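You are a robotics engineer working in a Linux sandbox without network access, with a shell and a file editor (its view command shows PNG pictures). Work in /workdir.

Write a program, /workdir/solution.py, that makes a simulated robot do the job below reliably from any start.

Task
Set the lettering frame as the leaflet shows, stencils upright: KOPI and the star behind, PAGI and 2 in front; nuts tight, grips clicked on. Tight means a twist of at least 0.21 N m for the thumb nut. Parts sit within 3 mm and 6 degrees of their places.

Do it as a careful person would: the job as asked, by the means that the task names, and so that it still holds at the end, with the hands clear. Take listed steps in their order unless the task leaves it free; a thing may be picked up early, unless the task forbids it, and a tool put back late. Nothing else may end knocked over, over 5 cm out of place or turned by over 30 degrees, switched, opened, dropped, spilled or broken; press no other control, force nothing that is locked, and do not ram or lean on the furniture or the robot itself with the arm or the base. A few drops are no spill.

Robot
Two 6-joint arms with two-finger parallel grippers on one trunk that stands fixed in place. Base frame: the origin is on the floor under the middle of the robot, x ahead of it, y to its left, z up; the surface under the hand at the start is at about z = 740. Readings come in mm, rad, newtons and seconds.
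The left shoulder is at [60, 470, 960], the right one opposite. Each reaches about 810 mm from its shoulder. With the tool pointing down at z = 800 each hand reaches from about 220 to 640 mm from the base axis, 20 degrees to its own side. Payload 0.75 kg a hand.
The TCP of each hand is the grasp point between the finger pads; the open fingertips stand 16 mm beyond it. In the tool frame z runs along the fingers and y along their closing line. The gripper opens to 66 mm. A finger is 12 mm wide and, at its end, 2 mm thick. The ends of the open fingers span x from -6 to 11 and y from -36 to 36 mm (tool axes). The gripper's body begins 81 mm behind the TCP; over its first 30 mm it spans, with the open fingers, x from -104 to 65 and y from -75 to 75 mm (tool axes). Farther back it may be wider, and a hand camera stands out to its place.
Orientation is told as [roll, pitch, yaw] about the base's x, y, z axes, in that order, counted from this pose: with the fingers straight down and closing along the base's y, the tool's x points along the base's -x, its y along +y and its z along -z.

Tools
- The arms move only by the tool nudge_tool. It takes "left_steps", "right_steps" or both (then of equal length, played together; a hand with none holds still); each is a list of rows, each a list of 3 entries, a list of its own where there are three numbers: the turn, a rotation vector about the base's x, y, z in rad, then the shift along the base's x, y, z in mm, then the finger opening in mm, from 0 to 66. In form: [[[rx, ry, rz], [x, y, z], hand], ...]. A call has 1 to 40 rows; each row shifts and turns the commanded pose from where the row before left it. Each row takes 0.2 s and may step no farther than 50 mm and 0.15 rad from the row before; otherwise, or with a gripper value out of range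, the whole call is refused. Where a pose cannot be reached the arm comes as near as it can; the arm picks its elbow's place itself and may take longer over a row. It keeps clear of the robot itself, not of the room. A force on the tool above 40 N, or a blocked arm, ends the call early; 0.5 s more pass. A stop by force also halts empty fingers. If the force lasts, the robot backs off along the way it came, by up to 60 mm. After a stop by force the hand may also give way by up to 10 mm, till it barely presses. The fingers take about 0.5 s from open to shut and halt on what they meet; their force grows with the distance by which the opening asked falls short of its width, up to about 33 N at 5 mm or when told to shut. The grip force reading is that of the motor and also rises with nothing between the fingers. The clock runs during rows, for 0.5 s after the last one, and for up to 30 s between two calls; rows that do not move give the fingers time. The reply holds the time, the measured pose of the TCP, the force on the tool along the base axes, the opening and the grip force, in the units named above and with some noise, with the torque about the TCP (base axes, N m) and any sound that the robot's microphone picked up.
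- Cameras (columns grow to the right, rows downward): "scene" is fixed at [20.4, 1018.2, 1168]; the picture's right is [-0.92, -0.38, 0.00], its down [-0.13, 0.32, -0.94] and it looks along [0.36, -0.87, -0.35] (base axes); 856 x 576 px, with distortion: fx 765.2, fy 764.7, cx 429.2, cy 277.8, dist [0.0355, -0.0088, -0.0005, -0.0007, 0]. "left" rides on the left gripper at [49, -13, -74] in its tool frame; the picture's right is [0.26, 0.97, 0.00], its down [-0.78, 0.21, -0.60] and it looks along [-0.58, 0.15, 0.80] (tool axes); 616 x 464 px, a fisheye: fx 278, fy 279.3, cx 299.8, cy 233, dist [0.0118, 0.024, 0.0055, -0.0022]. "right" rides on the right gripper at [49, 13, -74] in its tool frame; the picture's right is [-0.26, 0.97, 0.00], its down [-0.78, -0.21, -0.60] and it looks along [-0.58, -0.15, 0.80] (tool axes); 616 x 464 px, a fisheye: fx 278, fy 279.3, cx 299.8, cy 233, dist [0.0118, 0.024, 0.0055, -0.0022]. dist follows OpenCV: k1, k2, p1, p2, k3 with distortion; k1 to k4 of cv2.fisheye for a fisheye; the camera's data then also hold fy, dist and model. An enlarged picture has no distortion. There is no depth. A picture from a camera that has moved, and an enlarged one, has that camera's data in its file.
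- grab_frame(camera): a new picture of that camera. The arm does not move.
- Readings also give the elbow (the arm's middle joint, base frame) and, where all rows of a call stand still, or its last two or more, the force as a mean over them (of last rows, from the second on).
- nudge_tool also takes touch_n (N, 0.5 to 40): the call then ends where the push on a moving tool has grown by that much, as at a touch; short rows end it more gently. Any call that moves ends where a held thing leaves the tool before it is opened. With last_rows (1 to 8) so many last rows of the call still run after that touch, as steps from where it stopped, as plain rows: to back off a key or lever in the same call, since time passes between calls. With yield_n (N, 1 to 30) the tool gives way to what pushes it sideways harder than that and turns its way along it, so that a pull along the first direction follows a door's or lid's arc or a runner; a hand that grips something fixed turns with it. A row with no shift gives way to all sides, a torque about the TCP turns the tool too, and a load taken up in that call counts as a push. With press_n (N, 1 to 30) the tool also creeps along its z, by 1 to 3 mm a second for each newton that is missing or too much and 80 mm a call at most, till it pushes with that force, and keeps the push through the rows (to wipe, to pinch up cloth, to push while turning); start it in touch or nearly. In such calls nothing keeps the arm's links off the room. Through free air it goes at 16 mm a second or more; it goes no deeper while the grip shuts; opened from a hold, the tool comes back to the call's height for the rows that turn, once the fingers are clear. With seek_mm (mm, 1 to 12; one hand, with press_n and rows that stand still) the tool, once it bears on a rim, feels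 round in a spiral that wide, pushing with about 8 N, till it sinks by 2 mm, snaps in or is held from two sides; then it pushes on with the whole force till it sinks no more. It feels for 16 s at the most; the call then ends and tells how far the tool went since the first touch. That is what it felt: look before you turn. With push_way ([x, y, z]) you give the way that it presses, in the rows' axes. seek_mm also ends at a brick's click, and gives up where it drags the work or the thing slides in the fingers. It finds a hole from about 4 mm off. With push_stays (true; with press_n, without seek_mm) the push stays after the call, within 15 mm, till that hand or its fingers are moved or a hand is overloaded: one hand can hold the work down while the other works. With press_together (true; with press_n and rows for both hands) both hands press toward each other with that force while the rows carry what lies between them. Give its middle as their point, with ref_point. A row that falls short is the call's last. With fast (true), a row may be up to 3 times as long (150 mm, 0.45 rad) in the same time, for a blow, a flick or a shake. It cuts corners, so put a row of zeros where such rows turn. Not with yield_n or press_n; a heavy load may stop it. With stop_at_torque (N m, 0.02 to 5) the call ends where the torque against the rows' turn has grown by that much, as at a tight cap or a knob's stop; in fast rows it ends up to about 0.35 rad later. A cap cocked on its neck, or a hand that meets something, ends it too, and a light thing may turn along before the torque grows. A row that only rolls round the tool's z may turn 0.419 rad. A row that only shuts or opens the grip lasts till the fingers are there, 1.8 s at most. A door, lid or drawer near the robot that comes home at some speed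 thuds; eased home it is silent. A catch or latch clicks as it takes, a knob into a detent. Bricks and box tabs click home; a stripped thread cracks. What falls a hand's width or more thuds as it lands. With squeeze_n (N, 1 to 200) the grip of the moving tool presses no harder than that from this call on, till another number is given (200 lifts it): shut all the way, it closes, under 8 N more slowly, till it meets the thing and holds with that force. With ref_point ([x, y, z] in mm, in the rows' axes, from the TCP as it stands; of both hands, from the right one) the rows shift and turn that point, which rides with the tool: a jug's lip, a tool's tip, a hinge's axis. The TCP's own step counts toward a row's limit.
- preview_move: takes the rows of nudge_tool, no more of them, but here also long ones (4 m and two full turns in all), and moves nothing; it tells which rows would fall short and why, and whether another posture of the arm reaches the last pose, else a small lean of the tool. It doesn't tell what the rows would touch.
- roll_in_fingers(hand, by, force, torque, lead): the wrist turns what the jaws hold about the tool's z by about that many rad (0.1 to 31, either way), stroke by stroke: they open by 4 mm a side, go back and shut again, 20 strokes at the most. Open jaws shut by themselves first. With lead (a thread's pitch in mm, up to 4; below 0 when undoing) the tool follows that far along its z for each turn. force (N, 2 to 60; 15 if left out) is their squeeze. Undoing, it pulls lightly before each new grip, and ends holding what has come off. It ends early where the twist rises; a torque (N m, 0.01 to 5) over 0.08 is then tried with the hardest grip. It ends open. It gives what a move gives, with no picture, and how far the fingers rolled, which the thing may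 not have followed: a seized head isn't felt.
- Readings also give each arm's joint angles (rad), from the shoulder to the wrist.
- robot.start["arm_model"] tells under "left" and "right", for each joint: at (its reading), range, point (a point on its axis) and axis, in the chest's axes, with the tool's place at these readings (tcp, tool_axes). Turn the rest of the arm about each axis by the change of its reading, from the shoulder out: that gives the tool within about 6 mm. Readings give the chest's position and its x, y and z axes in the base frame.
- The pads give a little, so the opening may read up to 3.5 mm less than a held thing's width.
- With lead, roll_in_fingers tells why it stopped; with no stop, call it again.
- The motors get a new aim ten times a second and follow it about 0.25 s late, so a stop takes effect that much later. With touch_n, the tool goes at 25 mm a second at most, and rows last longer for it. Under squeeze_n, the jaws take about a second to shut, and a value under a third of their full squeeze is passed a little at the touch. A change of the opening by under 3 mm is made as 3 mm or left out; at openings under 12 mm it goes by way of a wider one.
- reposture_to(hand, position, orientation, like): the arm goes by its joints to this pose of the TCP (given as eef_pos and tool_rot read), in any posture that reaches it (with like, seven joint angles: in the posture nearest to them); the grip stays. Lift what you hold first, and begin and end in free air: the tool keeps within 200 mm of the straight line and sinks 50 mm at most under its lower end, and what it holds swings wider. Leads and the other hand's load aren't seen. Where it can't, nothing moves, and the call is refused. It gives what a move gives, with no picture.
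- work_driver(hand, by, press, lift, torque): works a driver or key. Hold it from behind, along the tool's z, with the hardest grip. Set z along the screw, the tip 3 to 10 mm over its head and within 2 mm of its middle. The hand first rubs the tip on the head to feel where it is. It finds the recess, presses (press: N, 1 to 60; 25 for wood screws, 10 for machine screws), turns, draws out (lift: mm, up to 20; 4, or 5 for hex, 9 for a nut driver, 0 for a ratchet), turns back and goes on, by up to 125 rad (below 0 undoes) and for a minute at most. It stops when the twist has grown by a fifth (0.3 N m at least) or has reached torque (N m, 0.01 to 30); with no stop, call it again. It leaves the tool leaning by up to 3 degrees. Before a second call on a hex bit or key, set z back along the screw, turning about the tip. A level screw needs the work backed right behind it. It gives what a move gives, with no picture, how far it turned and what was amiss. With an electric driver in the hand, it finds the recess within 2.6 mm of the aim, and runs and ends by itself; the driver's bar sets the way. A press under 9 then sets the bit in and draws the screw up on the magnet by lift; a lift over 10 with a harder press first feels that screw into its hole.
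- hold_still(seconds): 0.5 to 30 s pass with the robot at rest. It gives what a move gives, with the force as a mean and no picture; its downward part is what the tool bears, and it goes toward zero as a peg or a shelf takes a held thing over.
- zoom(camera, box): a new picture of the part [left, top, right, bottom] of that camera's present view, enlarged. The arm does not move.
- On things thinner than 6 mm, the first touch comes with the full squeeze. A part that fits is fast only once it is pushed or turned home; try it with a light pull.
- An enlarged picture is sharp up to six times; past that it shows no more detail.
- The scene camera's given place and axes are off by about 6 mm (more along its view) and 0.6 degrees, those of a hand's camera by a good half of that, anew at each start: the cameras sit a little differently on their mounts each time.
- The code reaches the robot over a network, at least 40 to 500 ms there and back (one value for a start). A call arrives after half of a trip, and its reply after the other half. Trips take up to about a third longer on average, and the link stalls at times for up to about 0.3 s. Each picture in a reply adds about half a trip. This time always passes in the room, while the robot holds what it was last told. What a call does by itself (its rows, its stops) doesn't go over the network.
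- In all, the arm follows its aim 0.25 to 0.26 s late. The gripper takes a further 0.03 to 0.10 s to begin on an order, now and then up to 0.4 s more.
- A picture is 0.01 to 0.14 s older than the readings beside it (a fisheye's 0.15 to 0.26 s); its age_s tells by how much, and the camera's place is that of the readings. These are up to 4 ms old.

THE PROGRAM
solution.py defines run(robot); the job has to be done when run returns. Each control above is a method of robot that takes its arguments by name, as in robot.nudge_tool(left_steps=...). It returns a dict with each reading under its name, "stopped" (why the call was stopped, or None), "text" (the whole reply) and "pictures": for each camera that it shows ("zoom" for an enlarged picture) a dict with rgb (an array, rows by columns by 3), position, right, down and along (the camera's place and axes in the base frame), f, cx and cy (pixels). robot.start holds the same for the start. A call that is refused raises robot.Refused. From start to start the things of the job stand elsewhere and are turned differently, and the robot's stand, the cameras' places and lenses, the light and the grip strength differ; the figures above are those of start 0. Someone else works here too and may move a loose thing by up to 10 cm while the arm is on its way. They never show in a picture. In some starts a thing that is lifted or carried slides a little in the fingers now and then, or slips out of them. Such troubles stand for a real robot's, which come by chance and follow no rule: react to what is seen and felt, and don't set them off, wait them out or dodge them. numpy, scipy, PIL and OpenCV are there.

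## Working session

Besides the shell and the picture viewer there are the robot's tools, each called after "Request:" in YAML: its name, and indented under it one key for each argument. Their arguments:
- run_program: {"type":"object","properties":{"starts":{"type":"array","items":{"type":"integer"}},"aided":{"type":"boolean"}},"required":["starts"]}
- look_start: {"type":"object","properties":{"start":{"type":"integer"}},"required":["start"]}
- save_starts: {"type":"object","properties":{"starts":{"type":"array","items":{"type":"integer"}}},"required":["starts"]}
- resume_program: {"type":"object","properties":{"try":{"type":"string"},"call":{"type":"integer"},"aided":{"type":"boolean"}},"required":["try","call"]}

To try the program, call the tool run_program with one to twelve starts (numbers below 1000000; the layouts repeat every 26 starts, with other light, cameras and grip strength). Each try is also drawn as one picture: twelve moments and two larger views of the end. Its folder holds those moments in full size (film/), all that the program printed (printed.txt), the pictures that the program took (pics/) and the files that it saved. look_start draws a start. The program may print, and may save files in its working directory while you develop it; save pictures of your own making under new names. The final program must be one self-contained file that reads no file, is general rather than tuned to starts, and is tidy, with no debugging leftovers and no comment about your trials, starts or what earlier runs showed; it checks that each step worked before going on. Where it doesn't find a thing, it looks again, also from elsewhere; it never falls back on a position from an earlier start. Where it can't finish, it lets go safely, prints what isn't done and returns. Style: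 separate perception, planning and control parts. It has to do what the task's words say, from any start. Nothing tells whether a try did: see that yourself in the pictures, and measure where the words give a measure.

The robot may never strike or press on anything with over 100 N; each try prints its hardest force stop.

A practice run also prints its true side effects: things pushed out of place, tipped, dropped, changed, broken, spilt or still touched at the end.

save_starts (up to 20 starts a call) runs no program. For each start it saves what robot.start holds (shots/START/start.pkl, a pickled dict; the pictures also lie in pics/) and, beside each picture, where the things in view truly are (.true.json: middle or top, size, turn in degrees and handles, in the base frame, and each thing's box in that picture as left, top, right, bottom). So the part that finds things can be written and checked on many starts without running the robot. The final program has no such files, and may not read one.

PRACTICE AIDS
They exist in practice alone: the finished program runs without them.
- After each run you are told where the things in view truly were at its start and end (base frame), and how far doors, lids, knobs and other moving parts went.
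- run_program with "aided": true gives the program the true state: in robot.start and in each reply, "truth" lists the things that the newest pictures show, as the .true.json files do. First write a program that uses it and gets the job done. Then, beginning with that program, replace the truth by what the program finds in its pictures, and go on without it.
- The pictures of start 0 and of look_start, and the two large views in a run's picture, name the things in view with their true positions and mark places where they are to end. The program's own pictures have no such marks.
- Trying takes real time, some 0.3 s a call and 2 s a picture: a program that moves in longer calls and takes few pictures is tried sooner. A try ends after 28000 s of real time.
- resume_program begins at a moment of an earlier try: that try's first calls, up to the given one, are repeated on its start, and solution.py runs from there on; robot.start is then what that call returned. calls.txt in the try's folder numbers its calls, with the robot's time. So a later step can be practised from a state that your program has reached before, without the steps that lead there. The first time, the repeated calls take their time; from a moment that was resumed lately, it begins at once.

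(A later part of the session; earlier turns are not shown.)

```bash
cd /workdir && ls -la . src dev && wc -l src/* && cat src/a_geometry.py src/b_models.py
```

```text
.:
total 88
drwxr-xr-x  8 agent agent  4096 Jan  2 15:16 .
drwxr-xr-x 22 root  root   4096 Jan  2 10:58 ..
drwxr-xr-x  2 agent agent  4096 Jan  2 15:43 dev
drwxr-xr-x  2 agent agent  4096 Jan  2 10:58 pics
drwxr-xr-x 19 agent agent  4096 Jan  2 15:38 runs
drwxr-xr-x 28 agent agent  4096 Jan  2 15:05 shots
-rw-r--r--  1 agent agent 53671 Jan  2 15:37 solution.py
drwxr-xr-x  2 agent agent  4096 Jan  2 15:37 src
drwxr-xr-x  3 agent agent  4096 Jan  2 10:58 start0

dev:
total 123744
drwxr-xr-x 2 agent agent      4096 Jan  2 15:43 .
drwxr-xr-x 8 agent agent      4096 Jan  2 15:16 ..
-rw-r--r-- 1 agent agent    659904 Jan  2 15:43 a.png
-rw-r--r-- 1 agent agent    753977 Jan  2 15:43 b.png
-rw-r--r-- 1 agent agent      3290 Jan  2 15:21 bundle.py
-rw-r--r-- 1 agent agent      3654 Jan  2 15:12 cam.py
-rw-r--r-- 1 agent agent 125166279 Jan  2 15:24 errs.pkl
-rw-r--r-- 1 agent agent      1697 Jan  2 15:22 errs.py
-rw-r--r-- 1 agent agent       994 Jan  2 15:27 exp1.py
-rw-r--r-- 1 agent agent       582 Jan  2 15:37 exp2.py
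-rw-r--r-- 1 agent agent       836 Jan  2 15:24 fing.py
-rw-r--r-- 1 agent agent      3226 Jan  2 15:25 fingfit.py
-rw-r--r-- 1 agent agent      1509 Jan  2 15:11 head0.py
-rw-r--r-- 1 agent agent      1131 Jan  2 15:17 head1.py
-rw-r--r-- 1 agent agent      1724 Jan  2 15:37 head2.py
-rw-r--r-- 1 agent agent      2309 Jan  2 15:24 kinfit.py
-rw-r--r-- 1 agent agent       719 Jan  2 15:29 lag.py
-rw-r--r-- 1 agent agent      3475 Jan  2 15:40 lib.py
-rw-r--r-- 1 agent agent       103 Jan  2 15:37 mk.sh
-rw-r--r-- 1 agent agent       718 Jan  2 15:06 mont.py
-rw-r--r-- 1 agent agent      1129 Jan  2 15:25 mounts.pkl
-rw-r--r-- 1 agent agent      3091 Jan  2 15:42 parts_009_start28.pkl
-rw-r--r-- 1 agent agent      3091 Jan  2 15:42 parts_009_start30.pkl
-rw-r--r-- 1 agent agent      2927 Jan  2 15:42 parts_009_start36.pkl
-rw-r--r-- 1 agent agent      2763 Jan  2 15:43 parts_009_start39.pkl
-rw-r--r-- 1 agent agent      2927 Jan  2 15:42 parts_009_start45.pkl
-rw-r--r-- 1 agent agent      3091 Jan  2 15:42 parts_009_start46.pkl
-rw-r--r-- 1 agent agent      2763 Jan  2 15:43 parts_009_start47.pkl
-rw-r--r-- 1 agent agent      2763 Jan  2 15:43 parts_009_start50.pkl
-rw-r--r-- 1 agent agent       498 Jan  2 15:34 t1.py
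-rw-r--r-- 1 agent agent      1063 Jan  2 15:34 t2.py
-rw-r--r-- 1 agent agent       399 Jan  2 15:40 t3.py
-rw-r--r-- 1 agent agent      1579 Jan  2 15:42 t4.py

src:
total 84
drwxr-xr-x 2 agent agent  4096 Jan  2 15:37 .
drwxr-xr-x 8 agent agent  4096 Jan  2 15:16 ..
-rw-r--r-- 1 agent agent  7298 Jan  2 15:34 a_geometry.py
-rw-r--r-- 1 agent agent  5573 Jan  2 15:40 b_models.py
-rw-r--r-- 1 agent agent 12530 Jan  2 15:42 c_track.py
-rw-r--r-- 1 agent agent  3988 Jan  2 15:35 d_calibration.py
-rw-r--r-- 1 agent agent  9767 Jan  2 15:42 d_find.py
-rw-r--r-- 1 agent agent  4531 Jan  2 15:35 d_sight.py
-rw-r--r-- 1 agent agent  4661 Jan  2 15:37 e_kinematics.py
-rw-r--r-- 1 agent agent  6675 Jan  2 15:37 f_room.py
-rw-r--r-- 1 agent agent  3402 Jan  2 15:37 h_arm.py
  200 src/a_geometry.py
  112 src/b_models.py
  246 src/c_track.py
   94 src/d_calibration.py
  190 src/d_find.py
   98 src/d_sight.py
   90 src/e_kinematics.py
  139 src/f_room.py
   87 src/h_arm.py
 1256 total
"""Sets the lettering frame: ten stencils, the clamp plate, four thumb nuts, two lifting grips.

The file has five parts: geometry, part models, perception, planning, control and, last, the job.
Lengths are in mm, angles in rad; poses are 4 x 4 matrices in the robot's base frame.
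"""
import copy
import itertools

import cv2
import numpy as np
from scipy import ndimage
from scipy.spatial import ConvexHull
from scipy.spatial.transform import Rotation

# =====================================================================================
# Geometry
# =====================================================================================

X, Y, Z = np.eye(3)
DEG = np.pi / 180


def unit(v):
    v = np.asarray(v, float)
    return v / (np.linalg.norm(v, axis=-1, keepdims=True) + 1e-12)


def norm(v):
    return float(np.linalg.norm(v))


def wrap(angle, period=2 * np.pi):
    return (angle + period / 2) % period - period / 2


def turn(vector):
    """Rotation matrix of a rotation vector."""
    return cv2.Rodrigues(np.asarray(vector, float).copy())[0]


def turn_vector(matrix):
    return Rotation.from_matrix(matrix).as_rotvec()


def pose(position=(0, 0, 0), rotation=None):
    T = np.eye(4)
    T[:3, 3] = position
    if rotation is not None:
        T[:3, :3] = rotation
    return T


def flat_pose(x, y, z, yaw=0.0):
    return pose((x, y, z), turn(Z * yaw))


def inverse(T):
    return pose(-T[:3, :3].T @ T[:3, 3], T[:3, :3].T)


def apply(T, points):
    return np.asarray(points, float) @ T[:3, :3].T + T[:3, 3]


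def moved(T, step):
    """T shifted by step[:3] and turned about its own origin by step[3:], both along base axes."""
    step = np.asarray(step, float)
    return pose(T[:3, 3] + step[:3], turn(step[3:]) @ T[:3, :3] if len(step) > 3 else T[:3, :3])


def gap(A, B):
    """The step that takes pose B to pose A."""
    return np.r_[A[:3, 3] - B[:3, 3], turn_vector(A[:3, :3] @ B[:3, :3].T)]


def swung(T, centre, vector):
    """T turned about a point."""
    R = turn(vector)
    return pose(centre + R @ (T[:3, 3] - centre), R @ T[:3, :3])


def yaw_of(T):
    return float(np.arctan2(T[1, 0] - T[0, 1], T[0, 0] + T[1, 1]))


def tilt_of(T):
    return float(np.arccos(np.clip(T[2, 2], -1, 1)))


def heading(angle):
    return np.array([np.cos(angle), np.sin(angle), 0.0])


def spread(shift, angle):
    """Information matrix of a pose whose shift and turn have these standard deviations."""
    return np.diag(1 / np.r_[np.ones(3) * shift, np.ones(3) * angle] ** 2)


class Solid:
    """A convex polyhedron with one paint on top and another on its steep faces."""

    def __init__(self, points, paint, side=None):
        hull = ConvexHull(np.asarray(points, float))
        _, first, face_of = np.unique(np.round(hull.equations, 4) + 0.0, axis=0,
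                                      return_index=True, return_inverse=True)
        face_of = face_of.ravel()
        self.planes = hull.equations[first]
        self.corners = hull.points[hull.vertices]
        self.paints = np.where(self.planes[:, 2] > 0.5, paint, paint if side is None else side)
        self.edges = []
        for i, (triangle, neighbours) in enumerate(zip(hull.simplices, hull.neighbors)):
            for k, j in enumerate(neighbours):
                if i < j and face_of[i] != face_of[j]:
                    a, b = hull.points[np.delete(triangle, k)]
                    self.edges.append((a, b, face_of[i], face_of[j]))


class Shape:
    """Convex solids in one frame, with points strewn along their edges."""

    def __init__(self, solids, spacing=3.0):
        self.solids = solids
        self.corners = np.vstack([s.corners for s in solids])
        self.middle = (self.corners.min(0) + self.corners.max(0)) / 2
        self.radius = np.linalg.norm(self.corners - self.middle, axis=1).max()
        rows = []
        for s in solids:
            for a, b, f, g in s.edges:
                length = norm(b - a)
                if length < 1.9:
                    continue
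                count = max(1, int(round(length / (spacing if length < 320 else 3 * spacing))))
                for t in (np.arange(count) + 0.5) / count:
                    rows.append(np.r_[a + t * (b - a), (b - a) / length, s.planes[f, :3],
                                      s.planes[g, :3], s.paints[f], s.paints[g]])
        rows = np.array(rows)
        self.points, self.tangents = rows[:, 0:3], rows[:, 3:6]
        self.normals = rows[:, 6:12].reshape(-1, 2, 3)
        self.paints = rows[:, 12:].astype(int)

    def cast(self, origin, rays):
        """Distance and paint of the first face that each ray meets (shape axes)."""
        depth, paint = np.full(len(rays), np.inf), np.zeros(len(rays), int)
        for s in self.solids:
            middle = (s.corners.min(0) + s.corners.max(0)) / 2 - origin
            radius2 = ((s.corners - origin - middle) ** 2).sum(1).max()
            near = np.flatnonzero(middle @ middle - np.maximum(rays @ middle, 0) ** 2 <= radius2)
            if not len(near):
                continue
            slope = rays[near] @ s.planes[:, :3].T
            slope[slope == 0] = 1e-9
            t = -(s.planes[:, :3] @ origin + s.planes[:, 3]) / slope
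            entry = np.where(slope < 0, t, -np.inf)
            face = entry.argmax(1)
            first = entry[np.arange(len(near)), face]
            hit = (first < np.where(slope > 0, t, np.inf).min(1)) & (first > 0) & (first < depth[near])
            depth[near[hit]], paint[near[hit]] = first[hit], s.paints[face[hit]]
        return depth, paint


def box(xs, ys, zs, paint, side=None, bevel=0.0):
    """A cuboid; the bevel takes off its upper edges."""
    (x0, x1), (y0, y1), (z0, z1) = sorted(xs), sorted(ys), sorted(zs)
    bx, by = np.ones(2) * bevel
    points = list(itertools.product((x0, x1), (y0, y1), (z0, z1 - max(bx, by))))
    points += list(itertools.product((x0 + bx, x1 - bx), (y0 + by, y1 - by), (z1,)))
    return Solid(np.unique(points, axis=0), paint, side)


def lathe(profile, paint, side=None, centre=(0, 0), facets=16):
    """A faceted solid of revolution about z; the profile lists (radius to the corners, height)."""
    angles = (np.arange(facets) + 0.5) * 2 * np.pi / facets
    return Solid([(centre[0] + r * np.cos(a), centre[1] + r * np.sin(a), z)
                  for r, z in profile for a in angles], paint, side)


class Body:
    """A shape at a pose."""

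    def __init__(self, shape, T, name=""):
        self.shape, self.T, self.name = shape, T, name

    @property
    def at(self):
        return self.T[:3, 3]


def cast(bodies, origin, rays):
    """Distance, paint and body index of what each ray meets first."""
    depth = np.full(len(rays), np.inf)
    paint, owner = np.zeros(len(rays), int), np.full(len(rays), -1)
    for index, body in enumerate(bodies):
        middle = apply(body.T, body.shape.middle) - origin
        near = np.flatnonzero(middle @ middle - np.maximum(rays @ middle, 0) ** 2 <= body.shape.radius ** 2)
        if len(near):
            d, p = body.shape.cast(apply(inverse(body.T), origin), rays[near] @ body.T[:3, :3])
            closer = d < depth[near]
            chosen = near[closer]
            depth[chosen], paint[chosen], owner[chosen] = d[closer], p[closer], index
    return depth, paint, owner


# =====================================================================================
# Part models
# =====================================================================================

UNKNOWN, BOARD, TABLE, METAL, GREY, GREY_SIDE, BLUE, WOOD, RED, BLACK, FINGER = range(11)
# How each paint looks under white light: log brightness, log red / blue, log red / green.
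LOOKS = np.array([[np.nan] * 3, [4.75, 0.34, 0.12], [4.45, -0.05, -0.12], [4.95, 0, 0], [5.2, 0.05, 0.01],
                  [4.75, 0.05, 0.01], [3.75, -0.88, -0.42], [4.55, 0.55, 0.3], [4.3, 1.15, 1.05],
                  [3.85, -0.02, -0.01], [3.65, 0, 0]])

TABLE_Z, BOARD_Z = 740.0, 752.0
FRAME_TOP, LEDGE, EAR_TOP = 13.0, 6.0, 10.5           # above the board
STUD_X, STUD_Y, STUD_TOP = 66.0, 132.0, 44.0
PIN_Y, PIN_TOP = 172.0, 21.0
ROW_X, PITCH = 39.0, 44.45
BOARD_X, BOARD_Y = (-195.0, 135.0), (-450.0, 450.0)   # in the frame's axes
TABLE_EDGE = -235.0


def frame_shape():
    """Origin under the frame's middle; x points from the FRONT label to the back row."""
    solids = []
    for s in (1, -1):
        solids += [box((-90, 90), (s * 109.5, s * 150), (0, FRAME_TOP), METAL, UNKNOWN, 2),
                   box((s * 65.5, s * 90), (-113, 113), (0, FRAME_TOP), METAL, UNKNOWN, 2),
                   box((-20, 20), (s * 149, s * 190), (0, EAR_TOP), METAL, UNKNOWN, 0.6),
                   box((s * 60, s * 66), (-110, 110), (0, LEDGE), METAL, UNKNOWN),
                   lathe([(4, EAR_TOP), (4, PIN_TOP - 3), (2, PIN_TOP)], UNKNOWN, centre=(0, s * PIN_Y), facets=8)]
        solids += [lathe([(4.2, FRAME_TOP), (4.2, STUD_TOP)], UNKNOWN, centre=(t * STUD_X, s * STUD_Y), facets=8)
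                   for t in (1, -1)]
        solids += [box((-66, 66), (s * y - 1.5, s * y + 1.5), (0, FRAME_TOP), METAL, UNKNOWN, (0, 1.4))
                   for y in (PITCH / 2, PITCH * 1.5)]
    solids += [box((-12.5, 12.5), (-113, 113), (0, FRAME_TOP), METAL, UNKNOWN, 2),
               box((-18, 18), (-110, 110), (0, LEDGE), METAL, UNKNOWN),
               box((-85, -71), (-45, 45), (FRAME_TOP, FRAME_TOP + 0.2), RED)]
    return Shape(solids, 5.0)


def bench_shape():
    """The board and the table under it, in the frame's axes."""
    return Shape([box(BOARD_X, BOARD_Y, (TABLE_Z - BOARD_Z, 0), BOARD),
                  box((TABLE_EDGE, 330), (-800, 700), (-40, TABLE_Z - BOARD_Z), TABLE, UNKNOWN)], 4.0)


def stencil_shape():
    """Origin at the middle; x points to the top of the letter."""
    solids = [box((-22, 22), (-16, 16), (-8, -4.7), BLUE)]
    for s in (1, -1):
        solids += [box((s * 21.5, s * 26), (-20, 20), (-6, 8), GREY, GREY_SIDE),
                   box((-26, 26), (s * 15.5, s * 20), (-6, 8), GREY, GREY_SIDE)]
    return Shape(solids, 4.0)


def plate_shape():
    """Origin at the middle; the axes are the frame's when the plate is on."""
    solids = [box((-16.5, 16.5), (-107, 107), (-4.3, 5), WOOD)]
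    for s in (1, -1):
        solids += [box((-90, 90), (s * 106, s * 150), (-4.3, 5), WOOD),
                   box((s * 61.5, s * 90), (-107, 107), (-4.3, 5), WOOD)]
    return Shape(solids, 5.0)


NUT_CORNER = 15 / np.cos(np.pi / 8)


def nut_shape():
    """Origin at the middle, hub down; flats face x and y."""
    return Shape([lathe([(NUT_CORNER, -3.5), (NUT_CORNER, 8)], BLACK, facets=8),
                  lathe([(9.1, -8), (9.1, -3)], BLACK)], 2.5)


def knob_shape():
    """A lifting grip: origin at the middle, socket down."""
    return Shape([lathe([(11, -20), (11, -7.5)], RED),
                  lathe([(11, -8), (14, 4), (14, 15), (10, 20)], RED)], 3.0)


# Cross-sections of a finger: z, then its corners in x and y. The pad lies in the plane y = 0.
FINGER_LAYERS = [(16, [(-1.6, 0.1), (8.4, 0.1), (8.1, 2), (-1.6, 2)]),
                 (-20, [(-14.4, 3.5), (13, 2), (15.5, 17.5), (-19, 17)]),
                 (-40, [(-30, 2), (25, 2), (25, 25), (-30, 25)]),
                 (-78, [(-28, 3), (20, 3), (20, 27), (-28, 27)])]


def finger_shape(s, layers):
    """The finger on the tool's side s of y."""
    rings = [[(x, s * y, z) for x, y in corners] for z, corners in layers]
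    return Shape([Solid(a + b, FINGER) for a, b in zip(rings, rings[1:])], 1.5)


FRAME, BENCH, STENCIL, PLATE, NUT, KNOB = (frame_shape(), bench_shape(), stencil_shape(), plate_shape(),
                                           nut_shape(), knob_shape())
FINGERTIPS = {s: finger_shape(s, FINGER_LAYERS[:2]) for s in (1, -1)}
FINGER_ROOTS = {s: finger_shape(s, FINGER_LAYERS[1:]) for s in (1, -1)}
PALM = Shape([box((-45, 30), (-80, 80), (-110, -72), FINGER)], 20.0)


def hand_bodies(tool, opening):
    """What a hand's camera sees of the hand; the two fingertips come first."""
    return [Body(shapes[s], tool @ pose((0, s * opening / 2, 0)))
            for shapes in (FINGERTIPS, FINGER_ROOTS) for s in (1, -1)] + [Body(PALM, tool)]


# The rest of the hand, in the tool's axes: rail and motor, camera, and the bracket opposite it.
HAND_BLOCKS = [box((-30, 30), (-75, 75), (-115, -78), FINGER), box((-36, 36), (-45, 45), (-230, -110), FINGER),
               box((25, 65), (-36, 36), (-125, -81), FINGER), box((-104, -25), (-30, 30), (-140, -90), FINGER)]
# Room that is kept free: the robot's stand, and in the frame's axes the leaflet and the table's right end.
STAND = Shape([box((0, 182), (-620, 620), (770, 836), UNKNOWN)], 200)
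SURROUNDS = Shape([Solid([(x, y, z) for y in (-350, 350) for x, z in ((148, -12), (300, 250), (450, 250), (450, -12))],
                         UNKNOWN), box((-150, 200), (-800, -480), (-12, 60), UNKNOWN)], 200)
```

```bash
cd /workdir && cat src/c_track.py src/d_calibration.py
```

```text
# =====================================================================================
# Perception: pictures and model fitting
# =====================================================================================

LOOK_NOISE = np.array([0.45, 0.1, 0.06])


class View:
    """A picture with its camera's lens and pose (axes: right, down, along)."""

    def __init__(self, picture):
        self.rgb = np.ascontiguousarray(picture["rgb"])
        u, _, v = np.linalg.svd(np.array([picture[k] for k in ("right", "down", "along")], float).T)
        self.told = pose(picture["position"], u @ v)
        self.T = self.told.copy()
        self.focal = np.array([picture["f"], picture.get("fy", picture["f"])], float)
        self.centre = np.array([picture["cx"], picture["cy"]], float)
        self.fisheye = picture.get("model") == "fisheye"
        self.k = np.array(picture.get("dist", np.zeros(4)), float)
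        self.colour = self.rgb.astype(np.float32)
        red, green, blue = cv2.split(np.log(cv2.GaussianBlur(self.colour, (0, 0), 0.8) + 8))
        self.looks = cv2.merge([(red + green + blue) / 3, red - blue, red - green])
        self.carried, self._blurred = [], (0, self.looks)

    @property
    def at(self):
        return self.T[:3, 3]

    @property
    def hand(self):
        """The bodies that ride with the camera."""
        return [Body(b.shape, self.T @ b.T, b.name) for b in self.carried]

    def blurred(self, sigma):
        if self._blurred[0] != sigma:
            self._blurred = sigma, cv2.GaussianBlur(self.looks, (0, 0), sigma)
        return self._blurred[1]

    def _bend(self, t2):
        k = self.k
        if self.fisheye:
            return 1 + t2 * (k[0] + t2 * (k[1] + t2 * (k[2] + t2 * k[3])))
        return 1 + t2 * (k[0] + t2 * k[1])

    def project(self, points):
        q = (np.asarray(points, float) - self.at) @ self.T[:3, :3]
        r = np.hypot(q[..., 0], q[..., 1]) + 1e-9
        t = np.arctan2(r, q[..., 2])
        t = np.minimum(t, 1.5) if self.fisheye else np.tan(np.minimum(t, 1.05))
        return q[..., :2] * (t * self._bend(t * t) / r)[..., None] * self.focal + self.centre

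    def rays(self, pixels):
        q = (np.asarray(pixels, float) - self.centre) / self.focal
        bent = np.linalg.norm(q, axis=-1) + 1e-9
        t = bent
        for _ in range(6):
            t = bent / self._bend(t * t)
        t = t if self.fisheye else np.arctan(t)
        return np.concatenate([q * (np.sin(t) / bent)[..., None], np.cos(t)[..., None]], -1) @ self.T[:3, :3].T

    def on_level(self, pixels, z):
        """Where the rays through these pixels meet the level z."""
        rays = self.rays(pixels)
        return self.at + rays * ((z - self.at[2]) / np.minimum(rays[..., 2], -1e-3))[..., None]

    def inside(self, pixels, margin=4):
        height, width = self.rgb.shape[:2]
        ok = ((pixels > margin) & (pixels < (width - 1 - margin, height - 1 - margin))).all(-1)
        if self.fisheye:
            ok &= np.linalg.norm(pixels - (width / 2, height / 2), axis=-1) < 0.49 * width - margin
        return ok

    @staticmethod
    def sample(image, pixels):
        flat = np.asarray(pixels, np.float32).reshape(-1, 2)
        count = len(flat)
        flat = np.resize(flat, (count // 1024 + 1, 1024, 2))
        values = cv2.remap(image, flat, None, cv2.INTER_LINEAR, borderMode=cv2.BORDER_REPLICATE)
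        return values.reshape((-1,) + image.shape[2:])[:count].reshape(np.shape(pixels)[:-1] + image.shape[2:])

    def visible(self, points, bodies, slack=1.5):
        """Whether the points are in the picture and nothing of the bodies or the hand hides them."""
        offsets = points - self.at
        depth = cast(list(bodies) + self.hand, self.at, unit(offsets))[0]
        return self.inside(self.project(points)) & (depth > np.linalg.norm(offsets, axis=1) - slack)


class Outline:
    """Points at which a body's paint should end against another paint in one view."""

    def __init__(self, view, body, scene, limit=500, behind=UNKNOWN, clear=3.0):
        self.view, self.body = view, body
        shape, R = body.shape, body.T[:3, :3]
        points = apply(body.T, shape.points)
        facing = np.einsum("ijk,ik->ij", shape.normals, unit(view.at - points) @ R)
        paint = np.where(facing[:, 0] > facing[:, 1], shape.paints[:, 0], shape.paints[:, 1])
        front = facing > 0
        crease = front.all(1) & (shape.paints.max(1) == GREY_SIDE) & (shape.paints.min(1) == GREY)
        keep = np.flatnonzero(((front[:, 0] != front[:, 1]) & (paint != UNKNOWN) | crease)
                              & view.inside(view.project(points)))
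        if len(keep) > 3 * limit:
            keep = keep[np.linspace(0, len(keep) - 1, 3 * limit).astype(int)]
        points, paint, crease = points[keep], np.where(crease, GREY, paint)[keep], crease[keep]
        tangents = shape.tangents[keep] @ R.T
        outward = np.where(crease[:, None], shape.normals[keep].sum(1) * (1, 1, 0), shape.normals[keep].sum(1)) @ R.T
        pixels = view.project(points)
        along = view.project(points + tangents * 0.2) - pixels
        normals = unit(along)[:, ::-1] * (1, -1)
        sign = np.sign(((view.project(points + outward * 0.2) - pixels) * normals).sum(1))
        normals *= sign[:, None]
        bodies = [body] + [b for b in list(scene) + view.hand if b is not body]
        probes = pixels + normals * np.array([-0.7, 1.2, clear])[:, None, None]
        depth, found, owner = (a.reshape(3, -1) for a in cast(bodies, view.at, view.rays(probes.reshape(-1, 2))))
        distance = np.linalg.norm(points - view.at, axis=1)
        found = np.where(owner < 0, behind, found)
        good = (owner[0] == 0) & (depth[0] > distance - 2.5) & (found[1] == found[2]) & (found[1] != paint)
        good &= (depth[1] > distance - 3) & (owner[1] == owner[2]) & (np.linalg.norm(along, axis=1) > 0.02)
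        good &= ~((owner[1] == 0) & (found[1] == GREY))
        step = (LOOKS[found[1]] - LOOKS[paint]) / LOOK_NOISE
        size = np.linalg.norm(step, axis=1)
        good &= np.nan_to_num(size) > 0.8
        good = np.flatnonzero(good)
        if len(good) > limit:
            good = good[np.linspace(0, len(good) - 1, limit).astype(int)]
        self.local = shape.points[keep][good]
        self.normals = normals[good]
        self.weights = (step[good] / size[good, None] / LOOK_NOISE).astype(np.float32)
        self.contrast = size[good]
        self.targets, self.found = pixels[good], np.zeros(len(good), bool)

    def __len__(self):
        return len(self.local)

    def pixels(self):
        return self.view.project(apply(self.body.T, self.local))

    def _profiles(self, image, pixels, offsets):
        across = self.normals[:, None, :] * offsets[None, :, None]
        along = self.normals[:, None, ::-1] * (1.3, -1.3)
        return sum(self.view.sample(image, pixels[:, None] + across + k * along) for k in (-1, 0, 1)) / 3

    def search(self, reach):
        """Finds the expected step of colour within so many pixels across each point."""
        if not len(self):
            return
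        pixels, rows = self.pixels(), np.arange(len(self))
        offsets = np.arange(-reach - 1.5, reach + 1.6, 0.5)
        values = np.einsum("ijk,ik->ij", self._profiles(self.view.looks, pixels, offsets), self.weights)
        steps = (values[:, 6:] - values[:, :-6]) / self.contrast[:, None]
        offsets = offsets[3:-3]
        sharp = values[:, 4:-2] - values[:, 2:-4]
        peak = np.zeros(steps.shape, bool)
        peak[:, 1:-1] = (sharp[:, 1:-1] >= sharp[:, :-2]) & (sharp[:, 1:-1] > sharp[:, 2:])
        merit = np.where(peak, np.minimum(steps, 0.8) * (1 - 0.5 * (offsets / reach) ** 2), 0)
        best = merit.argmax(1)
        self.found = (merit[rows, best] > 0) & (steps[rows, best] > 0.2)
        self.targets = pixels + self.normals * offsets[best, None]
        # The edge lies where the colours of its two sides are mixed half and half.
        fine = np.arange(-2.0, 2.1, 0.5)
        colours = self._profiles(self.view.colour, self.targets, fine)
        first, change = colours[:, 0], colours[:, -1] - colours[:, 0]
        share = np.einsum("ijk,ik->ij", colours - first[:, None], change) / ((change ** 2).sum(1)[:, None] + 1e-6)
        area = (np.clip(share, 0, 1).sum(1) - 0.5) * 0.5
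        self.targets += self.normals * np.clip(2.0 - area, -1, 1)[:, None]

    def misses(self):
        return ((self.pixels() - self.targets) * self.normals).sum(1)

    def slopes(self):
        """The points and how their misses change as they move."""
        points = apply(self.body.T, self.local)
        shifted = self.view.project(points + 0.1 * np.eye(3)[:, None]) - self.view.project(points)
        return points, (shifted * self.normals).sum(2).T / 0.1

    def agreement(self, tolerance=1.3):
        """How many of the points have their edge."""
        return int((self.found & (np.abs(self.misses()) < tolerance)).sum()) if len(self) else 0


def fit(pairs, free, scene, reaches=(8, 4, 2.5), **outline_options):
    """Moves views and bodies till the outlines of the (view, body) pairs lie on the pictures' edges.

    free lists (thing, expected pose, information matrix) for each thing that may move.
    Returns the outlines and the covariance of each free thing's pose.
    """
    things = [thing for thing, _, _ in free]
    slot = {id(thing): slice(6 * i, 6 * i + 6) for i, thing in enumerate(things)}
    outlines = []
    for turn_number, reach in enumerate(reaches):
        if turn_number == 0 or reaches[turn_number - 1] > 3:
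            outlines = [Outline(view, body, scene, **outline_options) for view, body in pairs]
        for outline in outlines:
            outline.search(reach)
        for scale in np.geomspace(reach * 0.7, max(reach * 0.2, 0.6), 4):
            H, g = np.zeros((6 * len(free),) * 2), np.zeros(6 * len(free))
            for thing, prior, information in free:
                s = slot[id(thing)]
                H[s, s] += information
                g[s] += information @ gap(thing.T, prior)
            for outline in filter(len, outlines):
                miss = outline.misses()
                points, slopes = outline.slopes()
                weight = outline.found / (1 + (miss / scale) ** 2) ** 2 / max(scale, 1.2) ** 2
                J = np.zeros((len(miss), len(g)))
                for thing, sign in ((outline.body, 1), (outline.view, -1)):
                    if id(thing) in slot:
                        J[:, slot[id(thing)]] = sign * np.c_[slopes, np.cross(points - thing.at, slopes)]
                H += J.T @ (J * weight[:, None])
                g += J.T @ (miss * weight)
            step = -np.linalg.solve(H, g)
            for thing in things:
                thing.T = moved(thing.T, step[slot[id(thing)]])
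    covariance = np.linalg.inv(H)
    return outlines, [covariance[slot[id(thing)], slot[id(thing)]] for thing in things]


def agreement(outlines, tolerance=1.3):
    """The share of outline points that have their edge, and their number."""
    count = sum(o.agreement(tolerance) for o in outlines)
    return count / max(sum(map(len, outlines)), 1), count


def edge_scores(outlines, pixel_sets, blur):
    """For each trial placing of the outlines' points, how much of the expected steps is there."""
    view = outlines[0].view
    looks = view.blurred(blur / 2)
    normals = np.vstack([o.normals for o in outlines]) * blur
    weights = np.vstack([o.weights / o.contrast[:, None] for o in outlines])
    steps = view.sample(looks, pixel_sets + normals) - view.sample(looks, pixel_sets - normals)
    return (np.clip((steps * weights).sum(-1), -0.2, 0.7) * view.inside(pixel_sets)).mean(-1)


def aim_view(view, bodies, scene, angle, rolls=(0,)):
    """Coarse search for a view's orientation within this angle."""
    outlines = [o for o in (Outline(view, b, scene, 300 // len(bodies) + 40) for b in bodies) if len(o)]
    if not outlines:
        return
    points = np.vstack([apply(o.body.T, o.local) for o in outlines]) - view.at
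    blur = max(2.5, angle * view.focal[0] / 8)
    grid = np.arange(-angle, angle + 1e-6, blur / view.focal[0])
    trials = np.array(list(itertools.product(grid, grid, rolls))) @ view.T[:3, :3].T
    pixels = view.project(np.einsum("nj,tjk->tnk", points, Rotation.from_rotvec(trials).as_matrix()) + view.at)
    scores = edge_scores(outlines, pixels, blur) * (1 - 0.1 * (trials ** 2).sum(1) / angle ** 2)
    view.T = moved(view.T, np.r_[0, 0, 0, trials[scores.argmax()]])


# =====================================================================================
# Perception: where the hands truly are
# =====================================================================================

HANDS = ("left", "right")
ARM_SPREAD = np.repeat([2 * DEG, 2 * DEG, 0.7 * DEG, 0.7 * DEG, 6, 0.3 * DEG, 5, 0.6 * DEG], 3)
VIEW_NOISE = np.linalg.inv(spread(0.3, 0.1 * DEG))


def cross_matrix(v):
    return np.cross(np.eye(3), v)


def carried_over(lever):
    """Turns a step of one point of a rigid body into the step of the point at this lever."""
    return np.block([[np.eye(3), -cross_matrix(lever)], [np.zeros((3, 3)), np.eye(3)]])


class Calibration:
    """A Kalman filter for the errors in the motors' readings, and for the frame's place.

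    Each arm has joint offsets (6), joint sag (6), a step of its foot (6) and a step of its
    camera on the mount (6). The frame's x, y and yaw come last.
    """

    def __init__(self, chains, mounts):
        self.chains, self.told_mounts = chains, mounts
        self.slots = {hand: slice(24 * i, 24 * i + 24) for i, hand in enumerate(HANDS)}
        self.state = np.zeros(51)
        self.covariance = np.diag(np.r_[ARM_SPREAD, ARM_SPREAD, 40, 40, 10 * DEG] ** 2)

    @property
    def frame(self):
        return flat_pose(*self.state[48:50], BOARD_Z, self.state[50])

    def foot(self, hand):
        x = self.state[self.slots[hand]]
        return moved(swung(np.eye(4), self.chains[hand].shoulder, x[15:18]), x[12:15])

    def mount(self, hand):
        return moved(self.told_mounts[hand], self.state[self.slots[hand]][18:])

    def joint_errors(self, hand, jacobian):
        x = self.state[self.slots[hand]]
        return x[:6] - x[6:12] * jacobian[2] / 500

    def tool(self, hand, reading):
        """The true pose of a tool whose pose reads like this."""
        chain = self.chains[hand]
        q = chain.solve(reading)
        nominal, jacobian = chain.forward(q)
        return self.foot(hand) @ chain.forward(q + self.joint_errors(hand, jacobian))[0] @ inverse(nominal) @ reading

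    def reading(self, hand, tool):
        """How the pose reads when the tool truly is here."""
        reading = tool
        for _ in range(3):
            reading = moved(reading, gap(tool, self.tool(hand, reading)))
        return reading

    def camera(self, hand, reading):
        """The camera's true pose, and how it moves against the frame with the filter's state."""
        chain, tool = self.chains[hand], self.tool(hand, reading)
        T = tool @ self.mount(hand)
        q, foot = chain.solve(reading), self.foot(hand)
        jacobian = chain.forward(q)[1]
        joints = (carried_over(T[:3, 3] - tool[:3, 3]) @ np.kron(np.eye(2), foot[:3, :3])
                  @ chain.forward(q + self.joint_errors(hand, jacobian))[1])
        slopes = np.zeros((6, 51))
        slopes[:, self.slots[hand]] = np.c_[joints, -joints * jacobian[2] / 500,
                                            carried_over(T[:3, 3] - apply(foot, chain.shoulder)),
                                            np.kron(np.eye(2), tool[:3, :3])]
        slopes[:, 48:] = -carried_over(T[:3, 3] - self.frame[:3, 3])[:, [0, 1, 5]]
        return T, slopes

    def mount_slopes(self, hand):
        return np.eye(51)[self.slots[hand]][18:]

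    def doubt(self, slopes):
        return slopes @ self.covariance @ slopes.T + VIEW_NOISE

    def learn(self, slopes, step, remaining):
        """Takes in that a picture moved a pose by this step and left it with this covariance."""
        doubt = self.doubt(slopes)
        gain = self.covariance @ slopes.T @ np.linalg.inv(doubt)
        self.state += gain @ step
        self.covariance -= gain @ (doubt - remaining) @ gain.T

    def fix_frame(self):
        """From now on the frame stays where it is, and the arms are placed against it."""
        columns = self.covariance[:, 48:].copy()
        self.covariance -= columns @ np.linalg.solve(columns[48:], columns.T)
```

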